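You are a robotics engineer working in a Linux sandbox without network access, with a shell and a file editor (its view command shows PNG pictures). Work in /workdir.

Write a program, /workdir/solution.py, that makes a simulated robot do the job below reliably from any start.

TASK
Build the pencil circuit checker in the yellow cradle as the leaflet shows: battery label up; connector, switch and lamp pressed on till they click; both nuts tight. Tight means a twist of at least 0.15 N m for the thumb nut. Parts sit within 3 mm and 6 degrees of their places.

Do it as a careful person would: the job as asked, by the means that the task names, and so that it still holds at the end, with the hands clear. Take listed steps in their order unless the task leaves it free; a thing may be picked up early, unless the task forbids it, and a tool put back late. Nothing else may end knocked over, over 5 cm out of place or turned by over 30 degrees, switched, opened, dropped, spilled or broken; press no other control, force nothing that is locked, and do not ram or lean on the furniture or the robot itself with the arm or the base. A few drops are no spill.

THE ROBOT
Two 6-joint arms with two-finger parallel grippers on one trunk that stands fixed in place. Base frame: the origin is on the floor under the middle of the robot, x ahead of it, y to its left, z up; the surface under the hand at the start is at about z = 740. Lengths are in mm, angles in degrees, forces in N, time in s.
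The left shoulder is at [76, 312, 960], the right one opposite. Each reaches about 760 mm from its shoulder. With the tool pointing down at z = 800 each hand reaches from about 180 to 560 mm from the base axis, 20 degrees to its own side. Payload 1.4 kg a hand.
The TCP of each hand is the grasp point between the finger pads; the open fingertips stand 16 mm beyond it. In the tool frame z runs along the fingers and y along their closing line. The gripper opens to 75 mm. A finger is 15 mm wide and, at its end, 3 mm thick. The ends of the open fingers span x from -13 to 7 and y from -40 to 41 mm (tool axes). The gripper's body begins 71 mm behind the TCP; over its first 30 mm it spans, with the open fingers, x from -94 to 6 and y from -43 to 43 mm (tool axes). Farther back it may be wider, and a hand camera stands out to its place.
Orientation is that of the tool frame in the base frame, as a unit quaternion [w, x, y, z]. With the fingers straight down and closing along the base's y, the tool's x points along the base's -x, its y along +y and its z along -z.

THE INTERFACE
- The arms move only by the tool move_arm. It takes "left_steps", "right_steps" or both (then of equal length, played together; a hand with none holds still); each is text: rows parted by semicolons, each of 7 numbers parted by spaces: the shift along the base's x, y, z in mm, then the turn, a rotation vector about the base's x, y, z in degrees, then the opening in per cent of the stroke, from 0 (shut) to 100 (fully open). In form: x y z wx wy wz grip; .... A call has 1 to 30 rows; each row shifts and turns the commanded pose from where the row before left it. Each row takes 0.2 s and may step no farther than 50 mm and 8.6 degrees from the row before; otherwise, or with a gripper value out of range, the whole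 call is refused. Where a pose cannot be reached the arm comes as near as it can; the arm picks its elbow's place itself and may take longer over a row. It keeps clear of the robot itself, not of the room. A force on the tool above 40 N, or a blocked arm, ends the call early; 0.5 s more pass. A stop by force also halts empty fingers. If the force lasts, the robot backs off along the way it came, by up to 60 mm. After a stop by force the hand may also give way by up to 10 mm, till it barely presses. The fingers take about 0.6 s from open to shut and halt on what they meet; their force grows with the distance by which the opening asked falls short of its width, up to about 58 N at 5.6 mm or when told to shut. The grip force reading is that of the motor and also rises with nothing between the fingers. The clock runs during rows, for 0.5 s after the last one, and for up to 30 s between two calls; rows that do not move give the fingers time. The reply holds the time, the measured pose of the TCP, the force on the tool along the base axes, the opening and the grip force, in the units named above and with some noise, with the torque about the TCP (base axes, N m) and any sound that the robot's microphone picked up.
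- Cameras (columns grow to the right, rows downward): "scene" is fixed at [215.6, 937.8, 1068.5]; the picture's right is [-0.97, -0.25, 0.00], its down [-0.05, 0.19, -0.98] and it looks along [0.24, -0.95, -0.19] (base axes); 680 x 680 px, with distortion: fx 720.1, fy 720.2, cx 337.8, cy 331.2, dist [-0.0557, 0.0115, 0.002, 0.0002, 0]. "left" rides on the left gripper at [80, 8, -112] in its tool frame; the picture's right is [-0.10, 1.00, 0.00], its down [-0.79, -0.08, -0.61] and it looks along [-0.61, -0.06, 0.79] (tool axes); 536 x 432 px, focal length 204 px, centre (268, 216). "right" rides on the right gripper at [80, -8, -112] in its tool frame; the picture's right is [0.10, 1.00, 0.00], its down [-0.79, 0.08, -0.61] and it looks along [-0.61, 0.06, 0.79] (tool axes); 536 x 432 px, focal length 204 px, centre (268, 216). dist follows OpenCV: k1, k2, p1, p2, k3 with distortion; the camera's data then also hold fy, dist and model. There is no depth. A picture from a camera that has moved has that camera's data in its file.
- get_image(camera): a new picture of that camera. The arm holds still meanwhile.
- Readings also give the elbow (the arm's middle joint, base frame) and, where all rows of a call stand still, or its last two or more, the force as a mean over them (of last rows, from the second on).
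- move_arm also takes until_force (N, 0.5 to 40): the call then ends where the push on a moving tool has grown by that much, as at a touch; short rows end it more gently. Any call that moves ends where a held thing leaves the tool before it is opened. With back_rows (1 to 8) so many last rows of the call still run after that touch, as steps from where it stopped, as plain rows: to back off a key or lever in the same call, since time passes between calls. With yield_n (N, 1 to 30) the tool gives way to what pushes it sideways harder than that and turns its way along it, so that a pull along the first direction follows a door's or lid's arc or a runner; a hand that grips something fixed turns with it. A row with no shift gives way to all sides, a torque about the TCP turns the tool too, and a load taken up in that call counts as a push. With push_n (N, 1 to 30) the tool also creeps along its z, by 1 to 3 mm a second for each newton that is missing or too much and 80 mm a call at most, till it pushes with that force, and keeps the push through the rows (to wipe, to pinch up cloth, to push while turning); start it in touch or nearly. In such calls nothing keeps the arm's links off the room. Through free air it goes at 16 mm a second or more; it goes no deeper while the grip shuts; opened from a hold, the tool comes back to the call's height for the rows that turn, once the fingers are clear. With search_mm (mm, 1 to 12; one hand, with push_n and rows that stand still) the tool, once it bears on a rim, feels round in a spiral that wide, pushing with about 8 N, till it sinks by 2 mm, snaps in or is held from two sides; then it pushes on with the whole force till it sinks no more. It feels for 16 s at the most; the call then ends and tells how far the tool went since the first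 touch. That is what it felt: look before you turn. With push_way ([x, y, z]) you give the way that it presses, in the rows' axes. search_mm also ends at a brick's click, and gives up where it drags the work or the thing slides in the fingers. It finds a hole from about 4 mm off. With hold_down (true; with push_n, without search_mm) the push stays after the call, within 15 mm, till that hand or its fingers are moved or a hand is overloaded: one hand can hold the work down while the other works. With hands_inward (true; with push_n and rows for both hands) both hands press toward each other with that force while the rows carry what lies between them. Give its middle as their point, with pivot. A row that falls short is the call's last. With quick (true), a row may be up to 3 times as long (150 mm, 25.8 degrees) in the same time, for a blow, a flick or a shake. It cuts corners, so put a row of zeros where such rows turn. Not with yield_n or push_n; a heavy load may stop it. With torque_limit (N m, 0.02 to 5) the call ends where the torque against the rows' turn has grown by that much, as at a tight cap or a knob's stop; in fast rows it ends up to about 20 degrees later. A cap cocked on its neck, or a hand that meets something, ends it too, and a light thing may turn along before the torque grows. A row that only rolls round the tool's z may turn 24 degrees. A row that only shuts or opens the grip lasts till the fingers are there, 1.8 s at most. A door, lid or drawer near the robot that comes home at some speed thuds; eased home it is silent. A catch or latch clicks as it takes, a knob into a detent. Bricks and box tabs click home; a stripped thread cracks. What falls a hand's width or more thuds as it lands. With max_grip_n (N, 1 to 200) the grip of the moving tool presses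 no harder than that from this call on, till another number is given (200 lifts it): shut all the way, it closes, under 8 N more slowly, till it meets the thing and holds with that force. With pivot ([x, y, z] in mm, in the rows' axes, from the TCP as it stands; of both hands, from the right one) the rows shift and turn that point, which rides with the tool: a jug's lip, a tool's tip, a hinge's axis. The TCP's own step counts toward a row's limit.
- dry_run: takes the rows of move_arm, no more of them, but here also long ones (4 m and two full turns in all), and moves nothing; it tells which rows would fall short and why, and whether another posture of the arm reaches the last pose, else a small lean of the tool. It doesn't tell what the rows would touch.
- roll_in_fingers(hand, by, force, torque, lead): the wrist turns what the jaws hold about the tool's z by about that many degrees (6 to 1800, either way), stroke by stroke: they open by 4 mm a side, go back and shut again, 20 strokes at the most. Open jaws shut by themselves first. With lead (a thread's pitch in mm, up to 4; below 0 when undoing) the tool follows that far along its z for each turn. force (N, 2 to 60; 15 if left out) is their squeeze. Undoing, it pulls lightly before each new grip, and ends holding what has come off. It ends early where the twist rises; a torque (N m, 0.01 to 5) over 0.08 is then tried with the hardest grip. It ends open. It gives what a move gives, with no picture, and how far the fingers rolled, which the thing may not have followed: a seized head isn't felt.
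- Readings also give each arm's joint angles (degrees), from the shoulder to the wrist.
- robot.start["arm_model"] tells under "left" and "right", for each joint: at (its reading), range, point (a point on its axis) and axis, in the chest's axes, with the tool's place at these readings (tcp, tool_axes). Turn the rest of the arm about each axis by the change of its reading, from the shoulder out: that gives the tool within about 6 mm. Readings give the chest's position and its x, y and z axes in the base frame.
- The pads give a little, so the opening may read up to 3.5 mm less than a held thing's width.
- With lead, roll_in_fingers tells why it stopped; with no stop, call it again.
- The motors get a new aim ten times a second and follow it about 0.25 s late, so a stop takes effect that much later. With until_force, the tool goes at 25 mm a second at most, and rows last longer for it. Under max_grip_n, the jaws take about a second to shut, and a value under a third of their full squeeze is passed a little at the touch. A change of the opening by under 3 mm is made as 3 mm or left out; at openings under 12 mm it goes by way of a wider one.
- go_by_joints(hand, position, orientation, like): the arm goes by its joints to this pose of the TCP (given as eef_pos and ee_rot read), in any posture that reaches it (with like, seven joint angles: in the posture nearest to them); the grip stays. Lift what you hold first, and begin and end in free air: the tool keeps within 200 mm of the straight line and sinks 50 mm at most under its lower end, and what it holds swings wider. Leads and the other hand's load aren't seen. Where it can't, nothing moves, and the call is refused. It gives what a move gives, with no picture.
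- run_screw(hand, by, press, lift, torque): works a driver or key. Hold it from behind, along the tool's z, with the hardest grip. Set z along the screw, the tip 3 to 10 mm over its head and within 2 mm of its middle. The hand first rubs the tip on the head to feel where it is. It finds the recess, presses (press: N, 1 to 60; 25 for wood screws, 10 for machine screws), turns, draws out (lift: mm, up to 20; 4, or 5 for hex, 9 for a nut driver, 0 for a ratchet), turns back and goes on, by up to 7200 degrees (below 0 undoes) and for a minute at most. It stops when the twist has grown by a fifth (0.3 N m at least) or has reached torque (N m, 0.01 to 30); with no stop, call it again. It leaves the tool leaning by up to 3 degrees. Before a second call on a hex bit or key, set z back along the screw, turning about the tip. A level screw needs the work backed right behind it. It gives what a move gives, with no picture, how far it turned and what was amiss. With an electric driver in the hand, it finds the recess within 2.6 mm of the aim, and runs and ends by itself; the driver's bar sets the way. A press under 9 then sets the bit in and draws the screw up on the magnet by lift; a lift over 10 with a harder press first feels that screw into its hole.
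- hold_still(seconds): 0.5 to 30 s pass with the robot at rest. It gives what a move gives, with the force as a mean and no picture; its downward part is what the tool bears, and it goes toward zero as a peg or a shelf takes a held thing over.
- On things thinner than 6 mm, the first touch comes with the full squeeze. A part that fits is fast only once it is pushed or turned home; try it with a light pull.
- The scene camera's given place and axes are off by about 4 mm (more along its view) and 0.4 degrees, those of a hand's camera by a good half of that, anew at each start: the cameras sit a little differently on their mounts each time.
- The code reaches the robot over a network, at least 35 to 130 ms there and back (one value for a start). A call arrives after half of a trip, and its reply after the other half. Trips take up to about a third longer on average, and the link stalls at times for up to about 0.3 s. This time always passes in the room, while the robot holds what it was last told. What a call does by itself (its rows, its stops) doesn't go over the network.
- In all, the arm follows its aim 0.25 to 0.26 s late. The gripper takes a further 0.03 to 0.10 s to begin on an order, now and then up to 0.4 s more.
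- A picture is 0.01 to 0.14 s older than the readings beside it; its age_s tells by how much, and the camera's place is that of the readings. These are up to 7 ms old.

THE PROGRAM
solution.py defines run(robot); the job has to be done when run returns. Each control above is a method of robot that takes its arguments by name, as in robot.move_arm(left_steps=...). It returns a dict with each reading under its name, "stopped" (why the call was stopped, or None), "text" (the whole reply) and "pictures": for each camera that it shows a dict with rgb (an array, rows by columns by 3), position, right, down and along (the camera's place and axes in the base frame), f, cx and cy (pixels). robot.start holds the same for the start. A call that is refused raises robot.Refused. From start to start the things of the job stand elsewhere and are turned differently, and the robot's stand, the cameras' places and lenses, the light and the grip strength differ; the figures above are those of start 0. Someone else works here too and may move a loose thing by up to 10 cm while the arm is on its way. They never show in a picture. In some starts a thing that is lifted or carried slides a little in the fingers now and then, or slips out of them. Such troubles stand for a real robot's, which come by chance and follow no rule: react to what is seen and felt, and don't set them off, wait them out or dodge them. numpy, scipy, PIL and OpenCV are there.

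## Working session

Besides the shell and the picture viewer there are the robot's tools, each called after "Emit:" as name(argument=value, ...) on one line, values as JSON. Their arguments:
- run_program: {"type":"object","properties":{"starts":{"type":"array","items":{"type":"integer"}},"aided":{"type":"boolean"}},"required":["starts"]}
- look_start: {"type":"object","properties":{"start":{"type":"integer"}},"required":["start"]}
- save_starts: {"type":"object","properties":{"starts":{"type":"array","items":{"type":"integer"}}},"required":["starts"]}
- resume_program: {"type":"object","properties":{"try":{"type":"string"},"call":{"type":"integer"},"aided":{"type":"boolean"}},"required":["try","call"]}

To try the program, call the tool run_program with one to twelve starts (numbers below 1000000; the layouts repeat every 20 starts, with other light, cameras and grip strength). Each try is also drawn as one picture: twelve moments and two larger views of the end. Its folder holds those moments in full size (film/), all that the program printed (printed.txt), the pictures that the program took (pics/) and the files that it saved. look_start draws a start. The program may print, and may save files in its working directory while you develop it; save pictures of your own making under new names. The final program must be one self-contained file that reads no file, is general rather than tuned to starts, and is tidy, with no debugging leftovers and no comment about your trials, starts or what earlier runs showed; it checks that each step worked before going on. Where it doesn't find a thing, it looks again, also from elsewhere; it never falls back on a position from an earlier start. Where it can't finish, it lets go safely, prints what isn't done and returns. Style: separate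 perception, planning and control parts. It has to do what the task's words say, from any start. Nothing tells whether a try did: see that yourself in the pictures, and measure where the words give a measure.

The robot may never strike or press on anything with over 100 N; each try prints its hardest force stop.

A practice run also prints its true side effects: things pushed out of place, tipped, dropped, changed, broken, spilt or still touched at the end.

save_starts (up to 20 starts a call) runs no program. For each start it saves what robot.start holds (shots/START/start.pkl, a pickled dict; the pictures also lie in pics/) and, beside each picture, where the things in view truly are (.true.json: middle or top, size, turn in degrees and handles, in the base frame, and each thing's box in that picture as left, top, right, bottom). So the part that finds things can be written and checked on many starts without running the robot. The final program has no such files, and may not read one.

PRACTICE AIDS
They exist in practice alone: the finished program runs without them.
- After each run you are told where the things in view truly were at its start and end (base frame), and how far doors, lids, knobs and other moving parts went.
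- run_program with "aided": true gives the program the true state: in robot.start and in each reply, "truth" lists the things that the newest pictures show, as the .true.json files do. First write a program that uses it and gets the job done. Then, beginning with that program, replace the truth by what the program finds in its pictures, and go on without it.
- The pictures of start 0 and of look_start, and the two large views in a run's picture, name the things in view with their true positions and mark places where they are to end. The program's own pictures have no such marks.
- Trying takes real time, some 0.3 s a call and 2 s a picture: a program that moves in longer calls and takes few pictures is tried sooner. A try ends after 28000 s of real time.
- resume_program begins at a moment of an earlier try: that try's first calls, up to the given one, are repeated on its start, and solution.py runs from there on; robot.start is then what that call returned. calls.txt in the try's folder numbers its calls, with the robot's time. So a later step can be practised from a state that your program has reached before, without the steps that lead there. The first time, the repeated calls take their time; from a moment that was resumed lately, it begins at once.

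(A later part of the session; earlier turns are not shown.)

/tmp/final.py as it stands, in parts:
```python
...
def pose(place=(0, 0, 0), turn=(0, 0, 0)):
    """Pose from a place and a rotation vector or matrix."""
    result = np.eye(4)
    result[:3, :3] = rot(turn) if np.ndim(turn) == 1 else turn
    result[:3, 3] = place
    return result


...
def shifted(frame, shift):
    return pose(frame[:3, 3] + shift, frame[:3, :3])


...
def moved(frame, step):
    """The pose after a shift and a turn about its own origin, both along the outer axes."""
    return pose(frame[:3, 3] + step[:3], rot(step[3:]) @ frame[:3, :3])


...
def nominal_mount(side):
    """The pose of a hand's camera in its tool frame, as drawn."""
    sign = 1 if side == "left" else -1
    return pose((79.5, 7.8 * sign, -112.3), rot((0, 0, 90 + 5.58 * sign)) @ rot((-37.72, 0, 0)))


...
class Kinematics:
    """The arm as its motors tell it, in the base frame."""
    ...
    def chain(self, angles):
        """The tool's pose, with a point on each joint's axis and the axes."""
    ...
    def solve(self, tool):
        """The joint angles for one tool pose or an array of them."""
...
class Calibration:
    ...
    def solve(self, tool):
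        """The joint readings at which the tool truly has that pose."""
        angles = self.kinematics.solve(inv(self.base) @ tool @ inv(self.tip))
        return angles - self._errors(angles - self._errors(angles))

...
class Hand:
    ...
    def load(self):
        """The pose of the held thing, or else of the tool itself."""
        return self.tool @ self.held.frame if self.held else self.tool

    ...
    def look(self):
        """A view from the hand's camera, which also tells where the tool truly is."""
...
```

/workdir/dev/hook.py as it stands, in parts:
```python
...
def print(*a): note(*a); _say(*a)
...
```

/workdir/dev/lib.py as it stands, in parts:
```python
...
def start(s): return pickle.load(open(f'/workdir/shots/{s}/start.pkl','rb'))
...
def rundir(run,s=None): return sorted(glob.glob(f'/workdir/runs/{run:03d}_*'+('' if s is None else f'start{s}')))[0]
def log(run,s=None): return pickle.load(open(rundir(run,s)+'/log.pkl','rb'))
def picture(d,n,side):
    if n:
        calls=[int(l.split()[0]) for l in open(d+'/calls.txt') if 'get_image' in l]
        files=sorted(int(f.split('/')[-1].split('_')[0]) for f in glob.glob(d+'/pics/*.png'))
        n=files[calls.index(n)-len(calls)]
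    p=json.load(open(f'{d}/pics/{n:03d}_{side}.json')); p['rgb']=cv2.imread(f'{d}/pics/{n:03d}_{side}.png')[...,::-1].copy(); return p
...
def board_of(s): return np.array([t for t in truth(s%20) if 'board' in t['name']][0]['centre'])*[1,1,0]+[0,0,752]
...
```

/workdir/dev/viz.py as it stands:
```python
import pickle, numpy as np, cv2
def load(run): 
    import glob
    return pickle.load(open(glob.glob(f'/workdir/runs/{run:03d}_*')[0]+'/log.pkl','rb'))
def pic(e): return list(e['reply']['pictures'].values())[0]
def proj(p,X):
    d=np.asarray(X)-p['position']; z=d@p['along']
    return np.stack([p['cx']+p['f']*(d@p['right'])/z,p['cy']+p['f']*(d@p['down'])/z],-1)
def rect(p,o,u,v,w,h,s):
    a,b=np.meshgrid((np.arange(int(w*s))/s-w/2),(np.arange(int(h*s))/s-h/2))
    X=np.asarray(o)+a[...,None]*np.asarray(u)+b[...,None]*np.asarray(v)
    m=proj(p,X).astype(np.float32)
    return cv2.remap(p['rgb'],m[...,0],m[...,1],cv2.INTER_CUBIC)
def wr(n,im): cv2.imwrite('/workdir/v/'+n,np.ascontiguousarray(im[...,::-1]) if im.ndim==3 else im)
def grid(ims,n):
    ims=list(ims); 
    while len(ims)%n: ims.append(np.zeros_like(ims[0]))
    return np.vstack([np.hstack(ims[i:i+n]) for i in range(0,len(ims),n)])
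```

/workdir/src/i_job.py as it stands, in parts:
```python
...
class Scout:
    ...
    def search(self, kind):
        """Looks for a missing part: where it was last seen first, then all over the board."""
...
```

```bash
cd /workdir; export OMP_NUM_THREADS=1; cat > dev/t20.py <<'E'
exec(open('/workdir/dev/lib.py').read())
for e in log(27,287):
    if 384<=e['n']<=426 and e['kind']=='view':
        print(e['n'],[(t['name'][:10],t['centre'],t['yaw'],t['tilt']) for t in e['truth'] if 'board' in t['name'] or 'cradle' in t['name'] or 'nut' in t['name'] or 'leaf' in t['name']])
E
python3 dev/t20.py; tail -5 runs/027_start287/printed.txt; ls runs/027_start287; sed -n 405,416p runs/027_start287/calls.txt | cut -c1-150
```

```text
384 [('thumb nut', [315.0, -116.0, 759.0], 132.0, 0), ('thumb nut', [381.0, -45.0, 790.0], -11.0, 0), ('checker cr', [403.0, -45.0, 773.0], -91.0, 0), ('green work', [425.0, -45.0, 755.0], -90.0, 0)]
386 [('thumb nut', [315.0, -116.0, 759.0], 132.0, 0), ('thumb nut', [381.0, -45.0, 790.0], -11.0, 0), ('checker cr', [403.0, -45.0, 773.0], -91.0, 0), ('green work', [425.0, -45.0, 755.0], -90.0, 0)]
388 [('thumb nut', [315.0, -116.0, 759.0], 132.0, 0), ('thumb nut', [381.0, -45.0, 790.0], -11.0, 0), ('checker cr', [403.0, -45.0, 773.0], -91.0, 0), ('green work', [425.0, -45.0, 755.0], -90.0, 0)]
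390 [('thumb nut', [315.0, -117.0, 759.0], 132.0, 0), ('thumb nut', [381.0, -45.0, 790.0], -11.0, 0), ('checker cr', [403.0, -45.0, 773.0], -91.0, 0), ('green work', [425.0, -45.0, 755.0], -90.0, 0)]
392 [('thumb nut', [473.0, -45.0, 814.0], 103.0, 0), ('thumb nut', [381.0, -45.0, 790.0], -11.0, 0), ('green work', [425.0, -45.0, 755.0], -90.0, 0), ('checker cr', [403.0, -45.0, 773.0], -91.0, 0), ('circuit ch', [720.0, -117.0, 873.0], -83.0, 0)]
394 [('thumb nut', [474.0, -45.0, 804.0], 103.0, 0), ('thumb nut', [381.0, -45.0, 790.0], -11.0, 0), ('green work', [425.0, -45.0, 755.0], -90.0, 0), ('checker cr', [403.0, -45.0, 773.0], -91.0, 0), ('circuit ch', [720.0, -117.0, 873.0], -83.0, 0)]
396 [('thumb nut', [475.0, -47.0, 802.0], 103.0, 1), ('thumb nut', [381.0, -45.0, 790.0], -11.0, 0), ('green work', [425.0, -45.0, 755.0], -90.0, 0), ('checker cr', [403.0, -45.0, 773.0], -91.0, 0), ('circuit ch', [720.0, -117.0, 873.0], -83.0, 0)]
398 [('thumb nut', [475.0, -46.0, 804.0], 102.0, 1), ('thumb nut', [381.0, -45.0, 790.0], -11.0, 0), ('green work', [425.0, -45.0, 755.0], -90.0, 0), ('checker cr', [403.0, -45.0, 773.0], -91.0, 0), ('circuit ch', [720.0, -117.0, 873.0], -83.0, 0)]
400 [('thumb nut', [475.0, -45.0, 805.0], 102.0, 1), ('thumb nut', [381.0, -45.0, 790.0], -11.0, 0), ('green work', [425.0, -45.0, 755.0], -90.0, 0), ('checker cr', [403.0, -45.0, 773.0], -91.0, 0), ('circuit ch', [720.0, -117.0, 873.0], -83.0, 0)]
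402 [('thumb nut', [475.0, -45.0, 803.0], 102.0, 1), ('thumb nut', [381.0, -45.0, 790.0], -11.0, 0), ('green work', [425.0, -45.0, 755.0], -90.0, 0), ('checker cr', [403.0, -45.0, 773.0], -91.0, 0), ('circuit ch', [720.0, -117.0, 873.0], -83.0, 0)]
404 [('thumb nut', [475.0, -46.0, 799.0], 102.0, 1), ('thumb nut', [381.0, -45.0, 790.0], -11.0, 0), ('green work', [425.0, -45.0, 755.0], -90.0, 0), ('checker cr', [403.0, -45.0, 773.0], -91.0, 0), ('circuit ch', [720.0, -117.0, 873.0], -83.0, 0)]
406 [('thumb nut', [476.0, -46.0, 797.0], 102.0, 1), ('thumb nut', [382.0, -46.0, 792.0], -11.0, 1), ('green work', [425.0, -45.0, 755.0], -90.0, 0), ('checker cr', [404.0, -45.0, 774.0], -90.0, 1), ('circuit ch', [720.0, -117.0, 873.0], -83.0, 0)]
409 [('thumb nut', [475.0, -46.0, 796.0], 102.0, 0), ('thumb nut', [381.0, -45.0, 790.0], -11.0, 0), ('green work', [425.0, -45.0, 755.0], -90.0, 0), ('checker cr', [404.0, -45.0, 773.0], -90.0, 0), ('circuit ch', [720.0, -117.0, 873.0], -83.0, 0)]
412 [('thumb nut', [475.0, -46.0, 796.0], 102.0, 0), ('thumb nut', [381.0, -45.0, 790.0], -11.0, 0), ('green work', [425.0, -45.0, 755.0], -90.0, 0), ('checker cr', [404.0, -45.0, 773.0], -90.0, 0), ('circuit ch', [720.0, -117.0, 873.0], -83.0, 0)]
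414 [('thumb nut', [475.0, -46.0, 796.0], 102.0, 0), ('thumb nut', [381.0, -45.0, 790.0], -11.0, 0), ('green work', [425.0, -45.0, 755.0], -90.0, 0), ('checker cr', [404.0, -45.0, 773.0], -90.0, 0), ('circuit ch', [720.0, -117.0, 873.0], -83.0, 0)]
416 [('thumb nut', [475.0, -46.0, 796.0], 102.0, 0), ('thumb nut', [381.0, -45.0, 790.0], -11.0, 0), ('checker cr', [404.0, -45.0, 773.0], -90.0, 0), ('green work', [425.0, -45.0, 755.0], -90.0, 0), ('circuit ch', [720.0, -117.0, 873.0], -83.0, 0)]
418 [('thumb nut', [475.0, -46.0, 796.0], 102.0, 0), ('thumb nut', [381.0, -45.0, 790.0], -11.0, 0), ('checker cr', [404.0, -45.0, 773.0], -90.0, 0), ('green work', [425.0, -45.0, 755.0], -90.0, 0), ('circuit ch', [720.0, -117.0, 873.0], -83.0, 0)]
424 [('thumb nut', [475.0, -46.0, 796.0], 102.0, 0), ('thumb nut', [381.0, -45.0, 790.0], -11.0, 0), ('checker cr', [404.0, -45.0, 773.0], -90.0, 0), ('green work', [425.0, -45.0, 755.0], -90.0, 0), ('circuit ch', [720.0, -117.0, 873.0], -83.0, 0)]
426 [('thumb nut', [475.0, -46.0, 796.0], 102.0, 0), ('thumb nut', [381.0, -45.0, 790.0], -11.0, 0), ('checker cr', [404.0, -45.0, 773.0], -90.0, 0), ('green work', [425.0, -45.0, 755.0], -90.0, 0), ('circuit ch', [720.0, -117.0, 873.0], -83.0, 0)]
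battery: right hand out of reach, approached as far as the arm can
battery: right hand out of reach, approached as far as the arm can
battery: right hand out of reach, approached as far as the arm can
battery: right hand out of reach, approached as far as the arm can
Stopped: the battery could not be fitted.  Not done: battery, connector, far clamp bar, near clamp bar, far thumb nut, switch, lamp
calls.txt
film
film.png
log.pkl
pics
printed.txt
solution.py
trace.txt
405 599.0 s move_arm
406 599.1 s get_image
407 600.3 s move_arm
408 601.9 s move_arm
409 601.9 s get_image
410 608.9 s move_arm
411 610.5 s move_arm
412 610.5 s get_image
413 612.1 s move_arm
414 612.2 s get_image
415 613.8 s move_arm
416 613.9 s get_image
```

```bash
cd /workdir; export OMP_NUM_THREADS=1; cat > dev/t20.py <<'E'
exec(open('/workdir/dev/lib.py').read())
K=Kinematics(start(7),'right')
b=board_of(287)
d=rundir(27,287)
for e in log(27,287):
    if (384<=e['n']<=445 or e['n']>600 and e['n']%7==0) and e['kind']=='view' and e['side']=='right':
        t=shifted(e['tool'],b+(np.array([-50,0,0]) if e['n']>=412 else 0))
        try: p=picture(d,e['n'],'right'); rd=K.chain(e['angles'])[0]; x=(p.get('age_s'),np.array(p['position'])-(rd@nominal_mount('right'))[:3,3])
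        except Exception as ex: x=ex
        print(e['n'],e['angles'],K.solve(t)-e['angles'],x)
E
python3 dev/t20.py
```

```text
384 [ 22.04  31.48 107.33  51.41  82.37  65.92] [ 2.39 -4.9   7.15 -9.33  0.99  0.09] (0.023, array([0.17, 0.16, 0.02]))
386 [ 22.27  34.24 109.49  46.15  81.8   68.39] [ 2.19 -4.85  7.31 -9.65  1.06  0.18] (0.029, array([-0.08, -0.29,  0.2 ]))
388 [ 21.94  35.61 110.95  43.2   81.83  70.35] [ 2.35 -4.66  7.32 -9.77  1.07  0.05] (0.033, array([-0.3 , -0.05,  0.1 ]))
390 [ 21.86  35.6  111.05  42.87  81.76  70.39] [ 2.34 -4.61  7.21 -9.66  1.12  0.11] (0.045, array([0.03, 0.09, 0.09]))
392 [22.4  59.4  52.16 74.07 81.56 99.43] [  1.62  -8.29  15.22 -13.66   1.22  -0.55] (0.047, array([-0.06, -0.23,  0.25]))
394 [22.14 59.67 54.13 71.47 80.97 99.91] [  1.69  -8.05  14.81 -13.52   1.35  -0.52] (0.033, array([-0.52,  0.16,  0.09]))
396 [21.87 60.54 52.9  72.17 80.76 99.35] [  1.56  -8.27  15.34 -13.78   1.21  -0.51] (0.049, array([-0.23, -0.39,  0.19]))
398 [21.77 59.75 54.19 71.37 80.33 99.57] [  1.53  -8.06  14.87 -13.62   1.25  -0.55] (0.022, array([-0.04, -0.21,  0.08]))
400 [21.86 59.77 53.99 71.49 80.17 99.67] [  1.6   -8.08  14.8  -13.49   1.31  -0.54] (0.041, array([-0.09, -0.07,  0.21]))
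402 [21.64 59.98 54.   71.35 80.08 99.6 ] [  1.76  -8.11  14.94 -13.62   1.34  -0.46] (0.037, array([ 0.13, -0.15, -0.27]))
404 [21.5  60.18 54.62 70.5  79.93 99.61] [  1.73  -8.01  14.77 -13.54   1.34  -0.52] (0.052, array([-0.12, -0.05,  0.07]))
406 [21.38 60.85 53.96 70.78 79.7  99.45] [  1.71  -8.22  15.18 -13.85   1.3   -0.55] (0.036, array([-0.13,  0.03,  0.  ]))
409 [21.35 60.1  49.9  75.5  79.64 99.43] [  1.64  -8.75  16.35 -14.31   1.28  -0.55] (0.042, array([-0.09, -0.08,  0.01]))
412 [ 29.17  58.24  50.71  66.75  78.17 -42.37] [  1.82  -8.2   23.51 -14.06   1.62  -0.18] (0.035, array([-0.23, -0.11,  0.17]))
414 [ 32.31  49.3   65.07  54.64  77.82 -39.99] [  2.05  -6.03  14.07 -11.68   2.    -0.21] (0.044, array([ 0.14, -0.15,  0.03]))
416 [ 32.42  47.67  70.85  53.63  78.69 -39.43] [  2.23  -5.55   9.75 -11.13   1.91   0.03] (0.053, array([-0.39, -0.19,  0.33]))
418 [ 32.48  46.89  75.75  52.27  78.87 -39.43] [  2.16  -5.28   9.25 -10.98   1.72   0.02] (0.04, array([-0.13, -0.41, -0.25]))
424 [ 32.34  46.73  76.36  51.8   79.1  -39.25] [  2.39  -5.38   9.34 -11.15   1.79   0.08] (0.037, array([-0.19, -0.11, -0.26]))
426 [ 32.28  46.88  76.61  51.88  78.79 -39.19] [  2.38  -5.41   9.3  -11.08   1.73   0.02] (0.02, array([-0.08, -0.13,  0.21]))
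431 [ 32.12  47.06  76.07  52.26  78.78 -39.25] [  2.39  -5.39   9.38 -11.14   1.74   0.  ] (0.03, array([ 0.17, -0.04, -0.29]))
436 [ 32.19  47.04  76.1   52.17  78.64 -39.59] [  2.38  -5.31   9.2  -10.94   1.8    0.02] (0.027, array([ 0.07, -0.17,  0.12]))
441 [ 32.12  47.34  75.53  52.56  78.76 -39.67] [  2.31  -5.4    9.38 -11.12   1.8    0.11] (0.051, array([-0.28,  0.27,  0.33]))
443 [ 32.16  47.2   76.6   52.22  78.58 -39.62] [  2.27  -5.26   9.19 -10.95   1.79   0.06] (0.045, array([ 0.04, -0.3 ,  0.22]))
445 [ 32.21  47.33  75.8   52.42  78.43 -39.58] [  2.22  -5.36   9.36 -11.09   1.78   0.02] (0.052, array([-0.21, -0.09,  0.03]))
609 [ 32.25  47.73  77.13  50.69  78.55 -39.64] [  2.38  -5.24   9.26 -11.06   1.8   -0.01] (0.024, array([-0.03, -0.23, -0.12]))
644 [39.93 39.87 87.43 49.41 91.42 21.34] [ 2.98 -4.03  6.61 -8.89  1.79  0.53] (0.037, array([-0.04, -0.16,  0.3 ]))
679 [37.35 41.74 82.6  52.91 91.65 20.16] [ 2.78 -4.44  7.39 -9.34  1.8   0.35] (0.041, array([-0.11, -0.41, -0.2 ]))
686 [ 39.86  40.85  85.27  51.29  85.09 -20.5 ] [ 2.57 -4.19  6.98 -9.54  1.81  0.58] (0.025, array([-0.02,  0.02,  0.09]))
```

```bash
cd /workdir; cat > dev/offs.py <<'E'
import sys,re,glob
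n=0
for f in sorted(glob.glob('/workdir/runs/0[12]*/trace.txt')):
    for l in open(f):
        m=re.search(r'#(\d+) look.*off \[(.*)\]',l)
        if not m: continue
        n+=1
        v=[float(x) for x in m.group(2).split()]
        if int(m.group(1))>50 and (sum(x*x for x in v[:3])>81 or sum(x*x for x in v[3:])>6): print(f.split('/')[-2],l.strip())
print(n)
E
python3 dev/offs.py | cut -c1-150 | tail -50; sed -n 1,140p src/e_find.py
```

```text
016_start102 #235 look [26.7 -1.4 25.4] off [ 7.1  5.4  1.2  0.1 -1.3  0.9]
016_start103 #151 look [24.9  0.5 25.7] off [ 9.4 -1.2  3.6  0.3 -1.7 -0.6]
016_start103 #153 look [24.8  0.5 25.8] off [10.4 -0.9  4.4  0.4 -1.9 -0.6]
016_start103 #155 look [24.8  0.6 25.7] off [11.5 -0.9  4.8  0.6 -2.  -0.7]
016_start109 #103 look [27.9 -1.  28.3] off [ 9.5  2.   0.7 -0.2 -1.4  0.8]
016_start115 #135 look [25.3 -0.8 25.1] off [ 8.7  4.1  0.8  0.1 -1.3  0.8]
016_start115 #137 look [25.1 -1.  26. ] off [10.2  4.6  1.4 -0.  -1.4  0.9]
016_start115 #139 look [25.1 -1.4 26.2] off [11.5  5.1  1.8 -0.1 -1.5  1.1]
016_start115 #141 look [-24.7  -1.5  24.2] off [-20.8   1.5   1.9  -0.1  -1.6  -1.6]
016_start115 #144 look [24.1 -0.9 29.7] off [23.6 -0.6  0.2 -0.  -0.6 -2.2]
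016_start115 #148 look [-2.   0.1 51.7] off [18.5 -1.2 -0.6  0.   0.1 -2.8]
016_start115 #205 look [114.3 -68.7  54.7] off [16.9 -8.2  0.6 -0.1  0.1 -2.8]
016_start116 #138 look [25.4  0.5 26.7] off [ 9.4  0.   2.3  0.3 -1.7 -0.6]
016_start116 #140 look [25.4  0.6 26.3] off [10.7 -0.1  2.6  0.4 -1.9 -0.6]
016_start117 #106 look [26.1 -1.3 24.7] off [ 8.2  3.9  0.2  0.1 -1.2  0.8]
016_start117 #108 look [26.1 -1.3 24.7] off [ 9.1  4.4 -0.1  0.2 -1.2  0.9]
016_start119 #103 look [28.5 -1.1 24.3] off [ 8.7  3.   0.6 -0.  -1.3  0.7]
016_start119 #105 look [28.4 -1.1 23.9] off [ 9.8  3.1  0.5 -0.2 -1.5  0.8]
016_start119 #107 look [28.5 -1.5 24.1] off [10.8  3.   0.6 -0.1 -1.7  0.9]
016_start119 #109 look [-19.5  -1.8  24.6] off [-8.2 -0.8  0.1 -0.3 -1.5 -4. ]
016_start119 #111 look [-20.4  -1.   24.2] off [-6.1 -0.3  0.8 -0.3 -1.6 -3.8]
016_start119 #114 look [-20.7  -1.1  24.1] off [-13.4  -1.3  -0.1   0.   -0.4  -4.4]
016_start119 #119 look [22.3 -7.4 48.9] off [-17.6  -5.5   1.3  -0.1  -0.   -4.7]
016_start119 #242 look [ -64.9 -195.6   51. ] off [14.6  4.2  0.2  0.  -0.3 -4.8]
018_start123 #602 look [ -48.1 -172.9   40.3] off [ 1.  11.6  0.3 -0.1 -0.1  0.1]
018_start123 #604 look [ -48.8 -187.3   29.5] off [  0.5 -11.3   0.3  -0.1  -0.1  -0.1]
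018_start123 #606 look [ -49.8 -166.7   28.9] off [ 0.2  9.3  0.1 -0.  -0.1 -0.1]
018_start123 #610 look [ -50.2 -168.7   29.3] off [ 0.3  9.1 -0.1 -0.1  0.   0.1]
018_start127 #188 look [-108.1  -63.    29.8] off [ 0.6  8.9  1.4  0.  -0.1 -0.1]
018_start127 #196 look [-108.7  -93.9   20.8] off [ -0.9 -20.4   0.9   0.    0.1   0.1]
018_start127 #212 look [-107.9  -64.    23.9] off [-0.6  9.1  0.4 -0.   0.1  0.1]
018_start132 #539 look [-87.6 -19.5  38.7] off [ 4.4  5.   6.3  1.2 -0.6 -0.4]
018_start132 #568 look [-87.3 -19.6  38.4] off [ 4.5  5.4  6.3  1.4 -0.7 -0.2]
018_start134 #202 look [-121.5  -92.8   18.6] off [ 0.6  9.1 -0.1 -0.   0.1 -0.1]
018_start134 #204 look [-124.1  -97.8   16.6] off [-0.2 10.7 -0.4 -0.1  0.   0.1]
018_start134 #301 look [41.  -3.8 80. ] off [ 7.4  4.  14.6  2.1 -3.2 -0. ]
018_start134 #303 look [ 11.4 -20.7  44.5] off [-8.2 -5.4 -5.9 -0.4  0.8 -0. ]
018_start134 #305 look [ 25.6 -13.9  69.9] off [ 8.1  4.9  6.9  0.8 -1.5 -0. ]
018_start134 #311 look [ 24.8 -14.   68.6] off [16.4 11.3 25.5  3.  -5.2  0.1]
018_start134 #316 look [ 13.4 -19.4  79.8] off [18.6 12.8 26.6  3.7 -5.9  0.1]
018_start134 #318 look [ -0.1 -28.2  44.6] off [-6.4 -5.8 -9.5 -0.9  1.6 -0.1]
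018_start134 #320 look [ -1.1 -28.6  47. ] off [-11.4  -5.8 -18.5  -2.4   3.6  -0. ]
019_start132 #473 look [13.2 42.8 40.8] off [ 3.6 -4.1  7.2 -0.8 -1.1 -0.2]
020_start164 #422 look [ 40.3 -10.   72.9] off [-8.7 -5.6 -7.5 -0.9  1.4 -0.2]
021_start163 #315 look [-36.5  -4.3  48. ] off [-23.1 -13.7 -18.5  -2.3   4.2  -0.1]
021_start163 #317 look [ 9.5 31.6 87. ] off [13.5  6.9  9.3  0.8 -1.5 -0.1]
027_start287 #412 look [ 61.4 -28.8  44.9] off [ 10.6 -24.2 -35.3  -4.3   7.1  -0.2]
027_start287 #414 look [71.1 10.7 76.2] off [  1.8  -0.5 -14.5  -1.5   2.4  -0.2]
027_start287 #416 look [67.5  8.7 78.6] off [14.3 10.4  8.3  0.8 -1.3  0. ]
30506

# ======================================================================================
# Perception: finding the parts
# ======================================================================================

# How often, in per cent, a surface of each colour (rows) is classed as each colour (columns).
# Grey surfaces are bare metal, holes and whatever else may look like anything.
CONFUSION = np.array([[92, 4, 1, 0.3, 0.3, 0.3, 1, 1],
                      [11, 62, 2, 2, 0.5, 4, 3, 16],
                      [4, 4, 71, 1, 0.3, 0.3, 2, 17],
                      [1, 3, 3, 86, 0.3, 0.3, 6, 1],
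                      [4, 3, 0.5, 0.3, 91, 0.3, 0.3, 0.5],
                      [3, 4, 1, 1, 0.3, 82, 8, 0.5],
                      [7, 6, 4, 0.5, 0.3, 2, 75, 5],
                      [12.5] * 8])
LIKELIHOOD = np.log(np.float32(CONFUSION))
CONTRAST = (CONFUSION[:, None] / 100 * (LIKELIHOOD[:, None] - LIKELIHOOD)).sum(2)
CONTRAST[GREY] = 0

SLIDING = sliding(3, 12)
TUMBLING = np.diag([3.0, 3, 3, 12, 12, 12])
END_FOR_END = pose(turn=(0, 0, 180))
SURE_MERIT = 1.45
LEANING_DOUBT = 0.12    # the support by which a leaning pose has to beat a level one
JOLTS = np.vstack([4.5 * np.eye(6)[:2], -4.5 * np.eye(6)[:2], np.outer((30, -30, 90, -90, 180), np.eye(6)[5])])

# colouring and support: how far the pictures' colours and edges bear the thing out, from 0 to about 1.
Fit = collections.namedtuple("Fit", "score colouring support thing")


def pixel_grid(view, thing, most):
    """At most about so many pixels, as columns and rows, over where a thing would show."""
    outline = view.project(apply(thing.frame, thing.kind.corners))
    low, high = np.clip([outline.min(0), outline.max(0) + 1], 0, view.rgb.shape[1::-1]).astype(int)
    stride = int(np.sqrt(np.prod(high - low) / most)) + 1
    return np.arange(low[0], high[0], stride), np.arange(low[1], high[1], stride), stride


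def weigh(thing, views, bodies):
    """How much likelier the views are with the thing among the bodies, and how much if it were there."""
    gain = due = 0.0
    for view in views:
        columns, rows, stride = pixel_grid(view, thing, 120 * thing.kind.radius)
        if len(columns) and len(rows):
            colours, depths = paint(view, [thing.body], columns, rows)
            others, behind = paint(view, bodies, columns, rows)
            shown = (depths < behind + 1) & ~view.covered[np.ix_(rows, columns)]
            seen = view.colours[np.ix_(rows, columns)]
            gain += stride ** 2 * (LIKELIHOOD[colours, seen] - LIKELIHOOD[others, seen])[shown].sum()
            due += stride ** 2 * CONTRAST[colours, others][shown].sum()
    return gain, due


def cradle_shift(view):
    """The whole squares of the grid by which the cradle shows off its place, or None if it does not show."""
    def weight(shift):
        return weigh(Thing(CRADLE, pose(shift)), [view], [(BOARD, pose(shift))])

    best = np.zeros(3)
    for squares in (range(-10, 11, 5), range(-3, 4)):
        best = max((best + GRID_PITCH * np.array([x, y, 0]) for x in squares for y in squares), key=weight)
    gain, due = weight(best)
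    return best if gain > 0.6 * due > 0 else None


def patches(view, mask, size):
    """The pixels of each patch of a mask that may be a thing of that radius on or beside the board."""
    count, labels = cv2.connectedComponents(cv2.dilate(np.uint8(mask), np.ones((5, 5))))
    all_pixels = np.argwhere(mask)[:, ::-1]
    for label in range(1, count):
        pixels = all_pixels[labels[mask] == label]
        middle = view.on_plane(pixels, 8).mean(0)
        area = len(pixels) * ((middle - view.eye) @ view.camera[:3, 2] / view.focal) ** 2
        if len(pixels) > 12 and 2 * size < area < 120 * size and np.all(np.abs(middle[:2]) < MAT_HALF + 110):
            yield pixels


def pencil_poses(points, level):
    """Poses of a pencil along the straightest run of the points, flush with either end of it."""
    angles = np.radians(np.arange(180))
    offsets = points[:, :2] @ [np.cos(angles), np.sin(angles)]
    on_line = max((np.abs(offsets - offset) < 4.5 for offset in offsets[::len(points) // 12]),
                  key=lambda near: near.sum(0).max())
    points = points[on_line[:, on_line.sum(0).argmax()]]
    middle = points.mean(0)
    way = np.linalg.svd(points - middle, full_matrices=False)[2][0]
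    first, last = np.quantile((points - middle) @ way, (0.005, 0.995))
    if last - first < 45:
        return []
    return [PENCIL.resting(middle + along * way, rot((0, 0, np.degrees(np.arctan2(way[1], way[0])) + flip)), level)
            for along in (first + 83, last - 83) for flip in (0, 180)]


def lying_poses(kind, view, pixels, ledge):
    """The poses, at rest on the ground or on a ledge, in which a thing shows its telltale colour at the pixels."""
    middle = pixels.mean(0, keepdims=True)
    levels = {support_level(view.on_plane(middle, 8)[0] * scale) for scale in (0.92, 1.12)}
    levels |= {ledge} if 3 < ledge < 46 else set()
    if kind is PENCIL:
        return [frame for level in levels | {PENCIL_REST_LEVEL}
                for frame in pencil_poses(view.on_plane(pixels, level + 4), level)]
    frames = [kind.resting((0, 0), turn, level) for turn in kind.lies for level in levels]
    marks = [apply(frame, kind.mark) for frame in frames]
    return [shifted(frame, view.on_plane(middle, mark[2])[0] - mark) for frame, mark in zip(frames, marks)]


def assorted(things, first):
    """The first so many of the things, and of the others the first two of each kind, way up and level."""
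    counts = collections.Counter()
    for rank, thing in enumerate(things):
        sort = thing.kind, *np.round(thing.frame[2] / (1, 1, 1, 4))
        counts[sort] += 1
        if rank < first or counts[sort] <= 2:
            yield thing


def guess_things(view, kinds, bodies, leaning):
    """For each patch of colour that the bodies leave unexplained, a rating and what it might be."""
    height, width = view.colours.shape
    expected, behind = paint(view, bodies, np.arange(width), np.arange(height))
    gains = (LIKELIHOOD[:, view.colours] - LIKELIHOOD[expected, view.colours]) * ~view.covered
    gains = np.ascontiguousarray(np.pad(gains, ((0, 0), (0, 40), (0, 40))))

    def slide(thing):
        columns, rows, stride = pixel_grid(view, thing, 50 * thing.kind.radius)
        colours, depths = paint(view, [thing.body], columns, rows)
        row, column = np.nonzero(depths < behind[np.ix_(rows, columns)] + 15)
        cells = np.ravel_multi_index((colours[row, column], rows[row], columns[column]), gains.shape)
        shift = np.zeros(2, int)
        for steps in (range(-9, 10, 3), range(-2, 3)):
            shifts = shift + np.array(list(itertools.product(steps, steps)))
            gain = gains.take(cells[:, None] + shifts @ (1, gains.shape[2]), mode="wrap").sum(0)
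            shift = shifts[gain.argmax()]
        place = view.on_plane(view.project(thing.place)[None] + shift, thing.place[2])[0]
        return gain.max() * stride ** 2, Thing(thing.kind, pose(place, thing.frame[:3, :3]))

    guesses = []
    for kind in kinds:
        known = cv2.dilate(np.uint8((expected == kind.telltale) | (expected == GREY)), np.ones((3, 3))) > 0
        sheen = (kind.telltale == BLACK) & (view.colours == GREY) & np.isin(expected, (GREEN, YELLOW))
```

```bash
cd /workdir; export OMP_NUM_THREADS=1; cat > dev/t20.py <<'E'
exec(open('/workdir/dev/lib.py').read())
for run,s,a,b_ in ((18,134,292,325),(20,164,415,428),(21,163,308,322),(19,132,468,477)):
  b=board_of(s); print(run,s)
  for e in log(run,s):
    if a<=e['n']<=b_:
      if e['kind']=='view':
        K=Kinematics(start(s%20),e['side'])
        t=shifted(e['tool'],b)
        print(e['n'],e['side'][0],e['tool'][:3,3].round(),e['angles'].round(1),(K.solve(t)-e['angles']).round(1))
      else:
        r=e['reply']; print('    ',e['n'],r['t'],r[e['side']+'_joint angles'],r[e['side']+'_ft_force'],r['stopped'] or '', len(e['kw'][e['side']+'_steps'].split(';')))
E
python3 dev/t20.py
```

```text
18 134
292 r [36. -5. 67.] [ 35.7  70.7  27.5  65.6 100.7  35.2] [ -2.1   7.8 -13.7   9.8  -2.7  -2.2]
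     293 410.9 [35.6, 70.4, 0.0, 29.2, 64.4, 100.8, 35.2] [2.7, 1.0, 3.6]  3
294 r [36. -5. 63.] [ 35.7  70.2  29.5  64.3 100.7  35.2] [ -2.1   8.7 -15.7  10.8  -2.7  -2.2]
     295 412.2 [35.6, 70.2, 0.0, 29.7, 64.0, 100.7, 35.2] [2.0, 1.5, 7.0]  3
296 r [36. -4. 63.] [ 35.6  69.8  30.5  63.6 100.7  35.2] [ -2.    9.1 -16.7  11.4  -2.7  -2.2]
     297 413.5 [35.7, 73.1, 0.0, 21.0, 67.2, 100.7, 35.2] [-1.1, -0.4, 6.0]  3
     298 416.0 [35.5, 74.2, 0.0, 21.2, 70.0, 100.6, 35.1] [-5.8, -4.1, 1.4]  10
299 r [ 28. -11.  62.] [ 35.6  73.5  22.6  69.2 100.7  35.1] [-2.1 -1.   4.3  0.6 -2.8 -2.2]
     300 418.8 [35.0, 77.3, 0.0, 14.3, 73.4, 98.8, 34.7] [0.0, 0.6, -1.6]  10
301 r [41. -4. 80.] [35.  75.1 18.7 71.  98.9 34.7] [-2.2 -2.4  3.8 -0.9 -2.7 -2.2]
     302 421.7 [35.0, 76.8, 0.0, 20.1, 73.7, 98.1, 34.8] [-15.0, -10.0, 1.3]  11
303 r [ 11. -21.  45.] [35.  77.1 19.6 74.  98.2 34.8] [-2.2 -2.7  7.5 -1.  -2.7 -2.2]
     304 424.5 [34.4, 77.5, 0.0, 14.1, 76.3, 96.9, 34.5] [0.3, -0.4, -0.5]  10
305 r [ 26. -14.  70.] [34.4 77.1 15.  75.9 96.9 34.5] [-2.1 -1.2  3.3  0.4 -2.6 -2.2]
     306 427.2 [34.4, 77.6, 0.0, 15.8, 77.4, 97.0, 34.4] [-0.2, -0.1, -0.8]  10
307 r [ 11. -23.  57.] [34.4 77.3 16.5 77.1 97.  34.4] [-2.1 -4.  10.  -2.5 -2.5 -2.1]
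     308 428.4 [34.1, 77.2, 0.0, 19.3, 76.3, 96.1, 34.4] [-9.5, -6.4, -2.0]  2
309 r [  4. -26.  46.] [34.1 76.5 20.6 75.5 96.1 34.4] [-1.9 -2.   6.3 -0.3 -2.5 -2.1]
     310 429.9 [33.9, 79.9, 0.0, 14.2, 77.9, 95.7, 34.4] [-0.4, -0.2, -1.1]  4
311 r [ 25. -14.  69.] [33.9 80.1 13.8 78.1 95.7 34.4] [-1.9 -8.  12.3 -6.4 -2.4 -2.1]
     312 431.4 [34.1, 75.4, 0.0, 17.3, 77.2, 95.8, 34.4] [-1.6, -0.7, 0.4]  4
     313 434.1 [34.1, 75.5, 0.0, 16.8, 77.1, 95.6, 34.4] [0.3, 0.0, 1.0]  10
314 r [ 11. -22.  68.] [34.1 74.6 18.6 76.2 95.6 34.3] [-2.2 -2.   6.9 -0.4 -2.6 -2. ]
     315 436.8 [34.1, 78.1, 0.0, 15.6, 81.3, 95.6, 34.6] [-0.6, -1.4, -1.8]  10
316 r [ 13. -19.  80.] [34.1 76.9 18.1 80.  95.6 34.6] [-2.1 -6.4  8.7 -5.  -2.5 -2.1]
     317 439.7 [34.0, 79.9, 0.0, 15.6, 80.3, 94.9, 34.0] [0.4, 0.5, 0.1]  11
318 r [ -0. -28.  45.] [34.1 78.6 18.2 79.  95.  34.1] [-2.3 -3.9  8.7 -2.8 -2.6 -2.2]
     319 442.6 [34.1, 76.0, 0.0, 17.9, 77.1, 95.5, 34.6] [-1.2, 0.0, 0.1]  11
320 r [ -1. -29.  47.] [34.1 76.4 16.9 77.6 95.5 34.6] [-2.1 -1.3  8.7 -0.2 -2.5 -2.1]
     321 445.5 [34.0, 73.5, 0.0, 21.2, 76.5, 95.2, 34.1] [-17.8, -12.0, -4.3]  11
322 r [  6. -24.  68.] [34.  72.7 22.7 75.7 95.2 34.2] [-2.  -0.9  4.3  0.3 -2.5 -2.1]
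     323 447.8 [33.8, 76.4, 0.0, 18.7, 78.2, 95.1, 34.1] [-12.1, -7.9, -2.1]  7
324 r [  4. -26.  58.] [33.8 76.2 19.  78.1 95.1 34.1] [-1.9 -3.3  8.2 -2.2 -2.4 -2.1]
     325 449.5 [33.6, 75.8, 0.0, 22.2, 75.9, 94.7, 34.1] [-22.4, -14.5, -4.0]  5
20 164
     415 699.1 [22.0, 57.2, 0.0, 58.6, 71.6, 94.2, 92.9] [-1.2, -0.6, 1.1]  3
416 r [50.  1. 59.] [22.  57.1 58.6 71.7 94.2 92.9] [  0.2  -8.3  14.7 -13.2  -0.8   5.6]
     417 700.4 [22.0, 57.0, 0.0, 58.9, 71.3, 94.2, 92.9] [0.6, 0.2, -0.3]  2
     418 702.0 [22.1, 55.9, 0.0, 55.1, 76.4, 94.3, 92.8] [0.5, 0.1, -0.8]  5
419 r [50.  1. 83.] [22.1 55.8 55.2 76.3 94.3 92.8] [  0.2  -8.7  15.5 -13.4  -0.8   5.6]
     420 709.2 [26.5, 58.9, 0.0, 48.7, 71.4, 84.5, -42.8] [-3.1, -0.9, -0.7]  30
     421 710.8 [26.8, 57.9, 0.0, 51.6, 70.9, 84.4, -47.5] [-1.0, -0.5, -0.6]  5
422 r [ 40. -10.  73.] [ 26.8  57.8  51.8  70.7  84.3 -47.6] [  0.3  -9.6  19.1 -15.1  -0.8   5.6]
     423 712.3 [27.0, 58.2, 0.0, 53.1, 66.2, 83.8, -47.8] [-2.3, -1.8, 0.0]  4
424 r [58.  2. 71.] [ 27.   58.2  53.2  66.2  83.8 -47.8] [  0.2  -9.3  17.  -14.9  -0.7   5.6]
     425 713.6 [27.2, 58.5, 0.0, 55.1, 66.0, 83.9, -47.9] [1.3, 0.0, 0.2]  3
426 r [49. -0. 59.] [ 27.2  58.4  55.3  65.9  84.  -47.9] [  0.3  -8.8  16.1 -14.5  -0.9   5.7]
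     427 714.7 [27.2, 59.0, 0.0, 54.4, 66.6, 84.0, -47.9] [-1.1, -1.3, 0.5]  2
428 r [49. -0. 59.] [ 27.1  59.1  54.1  66.8  83.9 -47.9] [  0.4  -9.3  17.  -15.   -0.8   5.5]
21 163
     308 478.1 [15.7, 59.7, 0.0, 56.0, 65.2, 81.2, 104.0] [0.3, 0.5, 0.4]  3
309 r [50. -3. 58.] [ 15.7  59.8  55.8  65.3  81.2 103.8] [ 0.4 -4.6  8.6 -7.6  0.6  3.1]
     310 479.4 [15.8, 59.9, 0.0, 55.8, 65.3, 81.2, 104.0] [-2.7, -0.6, 0.2]  2
     311 481.0 [15.7, 58.7, 0.0, 52.0, 70.4, 81.2, 104.0] [0.6, 0.0, -1.1]  5
312 r [50. -3. 83.] [ 15.7  58.7  52.   70.4  81.2 104. ] [ 0.4 -4.8  9.1 -7.7  0.5  2.9]
     313 487.4 [19.1, 75.4, 0.0, 16.4, 82.8, 79.0, 1.3] [-1.3, -0.5, 0.9]  30
     314 491.0 [26.9, 53.6, 0.0, 62.7, 59.2, 91.1, 10.5] [-3.1, -1.8, -0.3]  13
315 r [-36.  -4.  48.] [26.8 53.5 62.8 59.2 91.  10.4] [ 0.4 -3.5 11.1 -6.   0.7  3.2]
     316 495.7 [29.4, 52.3, 0.0, 60.4, 56.6, 84.4, -30.0] [0.8, 0.6, 0.2]  19
317 r [10. 32. 87.] [ 29.4  52.3  60.4  56.6  84.5 -30.1] [ 0.5 -3.5  6.2 -6.   0.9  3.3]
     318 498.5 [19.0, 49.0, 0.0, 70.7, 43.9, 66.2, -49.6] [1.6, -0.3, 0.2]  7
319 r [46. -6. 77.] [ 18.9  49.   70.8  43.9  66.2 -49.7] [ 0.4 -3.3  5.8 -5.8  1.1  3.1]
     320 499.9 [18.9, 50.4, 0.0, 72.2, 40.8, 66.2, -49.8] [1.2, 0.2, 0.3]  4
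321 r [47. -6. 60.] [ 18.9  50.4  72.1  40.8  66.2 -49.7] [ 0.4 -3.3  5.9 -5.9  1.   3. ]
     322 501.9 [19.0, 50.4, 0.0, 72.5, 40.3, 66.2, -50.0] [0.3, -0.1, 0.3]  2
19 132
     468 837.6 [40.4, 32.7, 0.0, 102.2, 44.9, 89.0, -36.2] [1.1, 0.1, 0.6]  13
469 l [12. 43. 57.] [ 40.4  32.6 102.2  44.8  89.1 -36.2] [-0.4  0.3  0.2 -0.3  0.2  1. ]
     470 840.4 [40.6, 34.6, 0.0, 103.2, 41.9, 89.9, -36.1] [-1.0, 0.4, 2.5]  10
471 l [13. 43. 41.] [ 40.6  34.7 103.1  42.   89.9 -36.1] [-0.4  0.1  0.4 -0.3  0.3  0.9]
     472 842.0 [40.8, 35.8, 0.0, 103.6, 41.6, 90.5, -36.0] [0.1, -2.1, 32.8]  4
473 l [13. 43. 41.] [ 40.8  35.8 103.6  41.7  90.5 -35.9] [-0.2 -0.8 -0.2 -0.1  0.4  0.9]
     474 844.6 [40.9, 34.7, 0.0, 102.9, 42.2, 90.6, -36.0] [1.0, 0.0, 1.0]  2
     475 846.9 [40.8, 31.8, 0.0, 101.1, 46.9, 90.7, -36.1] [-0.2, 0.2, -0.5]  8
     476 850.4 [37.4, 29.4, 0.0, 104.6, 36.2, 90.6, 2.9] [0.2, -0.1, 1.2]  14
477 l [24. 24. 64.] [ 37.4  29.4 104.6  36.2  90.5   2.9] [-0.1  0.2  0.3 -0.3  0.3  0.8]
```

```bash
cd /workdir; export OMP_NUM_THREADS=1; cat > dev/t21.py <<'E'
exec(open('/workdir/dev/lib.py').read())
import re
Ks={s:Kinematics(start(7),s) for s in('left','right')}
print(Ks['right'].stretched,Ks['right'].limits.T, Ks['right'].wrist)
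for d in sorted(glob.glob('/workdir/runs/0'+sys.argv[1]+'*')):
    try: L=pickle.load(open(d+'/log.pkl','rb'))
    except Exception: continue
    offs={}
    for l in open(d+'/trace.txt'):
        m=re.search(r'#(\d+) look.*off \[(.*)\]',l)
        if m: offs[int(m.group(1))]=np.array([float(x) for x in m.group(2).split()])
    last=None
    for e in L:
        if e['kind']!='move': continue
        r=e['reply']; s=e['side']
        if last is not None and s+'_steps' in e['kw']:
            rows=np.array([[float(x) for x in q.split()] for q in e['kw'][s+'_steps'].split(';')])
            if len(rows)>10:
                p=pose(last[s+'_eef_pos'],Rotation.from_quat(np.roll(last[s+'_ee_rot'],-1)).as_matrix()); ps=[p]
                for q in rows: ps.append(moved(ps[-1],q[:6]))
                el=Ks[s].solve(np.array(ps))[:,2]
                if el.min()<36:
                    nx=min([k for k in offs if k>e['n']],default=None)
                    print(d[-12:],e['n'],s[0],len(rows),'elbow %.0f %.0f %.0f  fastest %.1f'%(el[0],el.min(),el[-1],np.abs(np.diff(el)).max()),nx,offs.get(nx))
        last=r
E
python3 dev/t21.py 2
```

```text
13.751263030561864 [[-148.  -88.    2.  -88.    2. -118.]
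 [ 173.  118.  175.   88.  178.  118.]] [ -44.05   -0.01 -166.3 ]
020_start163 142 r 28 elbow 44 33 52  fastest 2.9 143 [ 0.2 -0.2 -0.2 -0.1 -0.4 -0.2]
020_start163 245 r 30 elbow 56 35 43  fastest 2.2 247 [ 0.3 -1.9 -0.7 -0.1  0.2 -0.2]
020_start163 306 r 30 elbow 48 14 33  fastest 9.7 308 [-3.4 -3.2 -4.2 -0.5  0.6 -0.2]
020_start164 420 r 30 elbow 55 29 50  fastest 3.2 422 [-8.7 -5.6 -7.5 -0.9  1.4 -0.2]
020_start175 490 r 30 elbow 55 28 50  fastest 3.2 492 [ 0.4 -1.1 -0.  -0.1 -0.1 -0.2]
021_start163 313 r 30 elbow 52 14 34  fastest 10.3 315 [-23.1 -13.7 -18.5  -2.3   4.2  -0.1]
021_start163 314 r 13 elbow 18 18 62  fastest 7.5 315 [-23.1 -13.7 -18.5  -2.3   4.2  -0.1]
021_start164 321 r 30 elbow 56 29 52  fastest 3.2 323 [-1.6 -2.2 -1.5 -0.2  0.1 -0.3]
021_start175 284 r 30 elbow 55 27 49  fastest 3.3 286 [ 0.8 -1.1 -0.8 -0.1 -0.  -0.2]
021_start180 431 l 17 elbow 43 30 69  fastest 9.3 432 [ 0.6  1.2 -0.6  0.3  0.1 -0. ]
021_start186 336 l 30 elbow 61 29 46  fastest 3.3 338 [-0.9 -1.3 -0.2 -0.  -0.  -0.2]
021_start188 968 r 24 elbow 26 14 105  fastest 13.4 972 [ 0.3  1.4  0.2 -0.  -0.   0.1]
021_start188 970 r 19 elbow 27 20 88  fastest 8.5 972 [ 0.3  1.4  0.2 -0.  -0.   0.1]
021_start188 971 r 18 elbow 31 28 92  fastest 10.6 972 [ 0.3  1.4  0.2 -0.  -0.   0.1]
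022_start203 144 r 27 elbow 44 33 52  fastest 2.9 145 [-0.  -0.6 -0.5  0.1 -0.2 -0.2]
022_start215 362 r 30 elbow 56 29 50  fastest 3.1 364 [ 0.6 -1.3 -0.5 -0.   0.  -0.2]
022_start218 380 l 30 elbow 52 17 32  fastest 8.1 382 [-1.4 -1.4 -0.8 -0.   0.  -0.3]
025_start243 205 r 29 elbow 47 35 52  fastest 2.5 206 [ 0.6 -0.9  0.2  0.2 -0.2 -0.2]
025_start243 314 r 30 elbow 56 36 44  fastest 2.3 316 [ 0.3 -1.   0.5  0.  -0.  -0.2]
025_start243 474 r 30 elbow 52 14 35  fastest 10.8 476 [-0.5 -1.8 -0.7 -0.1 -0.  -0.2]
026_start266 201 r 30 elbow 47 35 51  fastest 2.3 203 [-0.2  0.1 -0.6 -0.  -0.   0.1]
027_start244 398 r 30 elbow 56 31 53  fastest 3.0 400 [-0.1 -0.8 -0.5  0.  -0.  -0.1]
027_start282 405 l 30 elbow 83 23 23  fastest 4.6 407 [-1.  -1.8 -0.2 -0.3  0.1 -0.1]
027_start282 406 l 19 elbow 29 28 51  fastest 2.6 407 [-1.  -1.8 -0.2 -0.3  0.1 -0.1]
027_start282 421 l 30 elbow 50 14 35  fastest 11.4 423 [-1.4 -1.2 -0.8  0.1  0.2 -0.2]
027_start283 235 r 30 elbow 57 34 42  fastest 2.3 237 [-0.1 -1.1 -0.1  0.   0.1 -0.2]
027_start283 381 r 30 elbow 52 14 34  fastest 11.6 383 [-3.5 -3.5 -4.2 -0.4  0.6 -0.3]
027_start284 387 r 30 elbow 57 32 52  fastest 2.9 389 [-0.8 -1.3 -1.1 -0.1 -0.1 -0.2]
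027_start287 410 r 30 elbow 50 14 48  fastest 7.1 412 [ 10.6 -24.2 -35.3  -4.3   7.1  -0.2]
027_start298 370 r 30 elbow 72 14 14  fastest 6.4 372 [ 0.6 -0.2 -0.8  0.1  0.  -0.2]
027_start298 371 r 25 elbow 21 21 58  fastest 3.4 372 [ 0.6 -0.2 -0.8  0.1  0.  -0.2]
```

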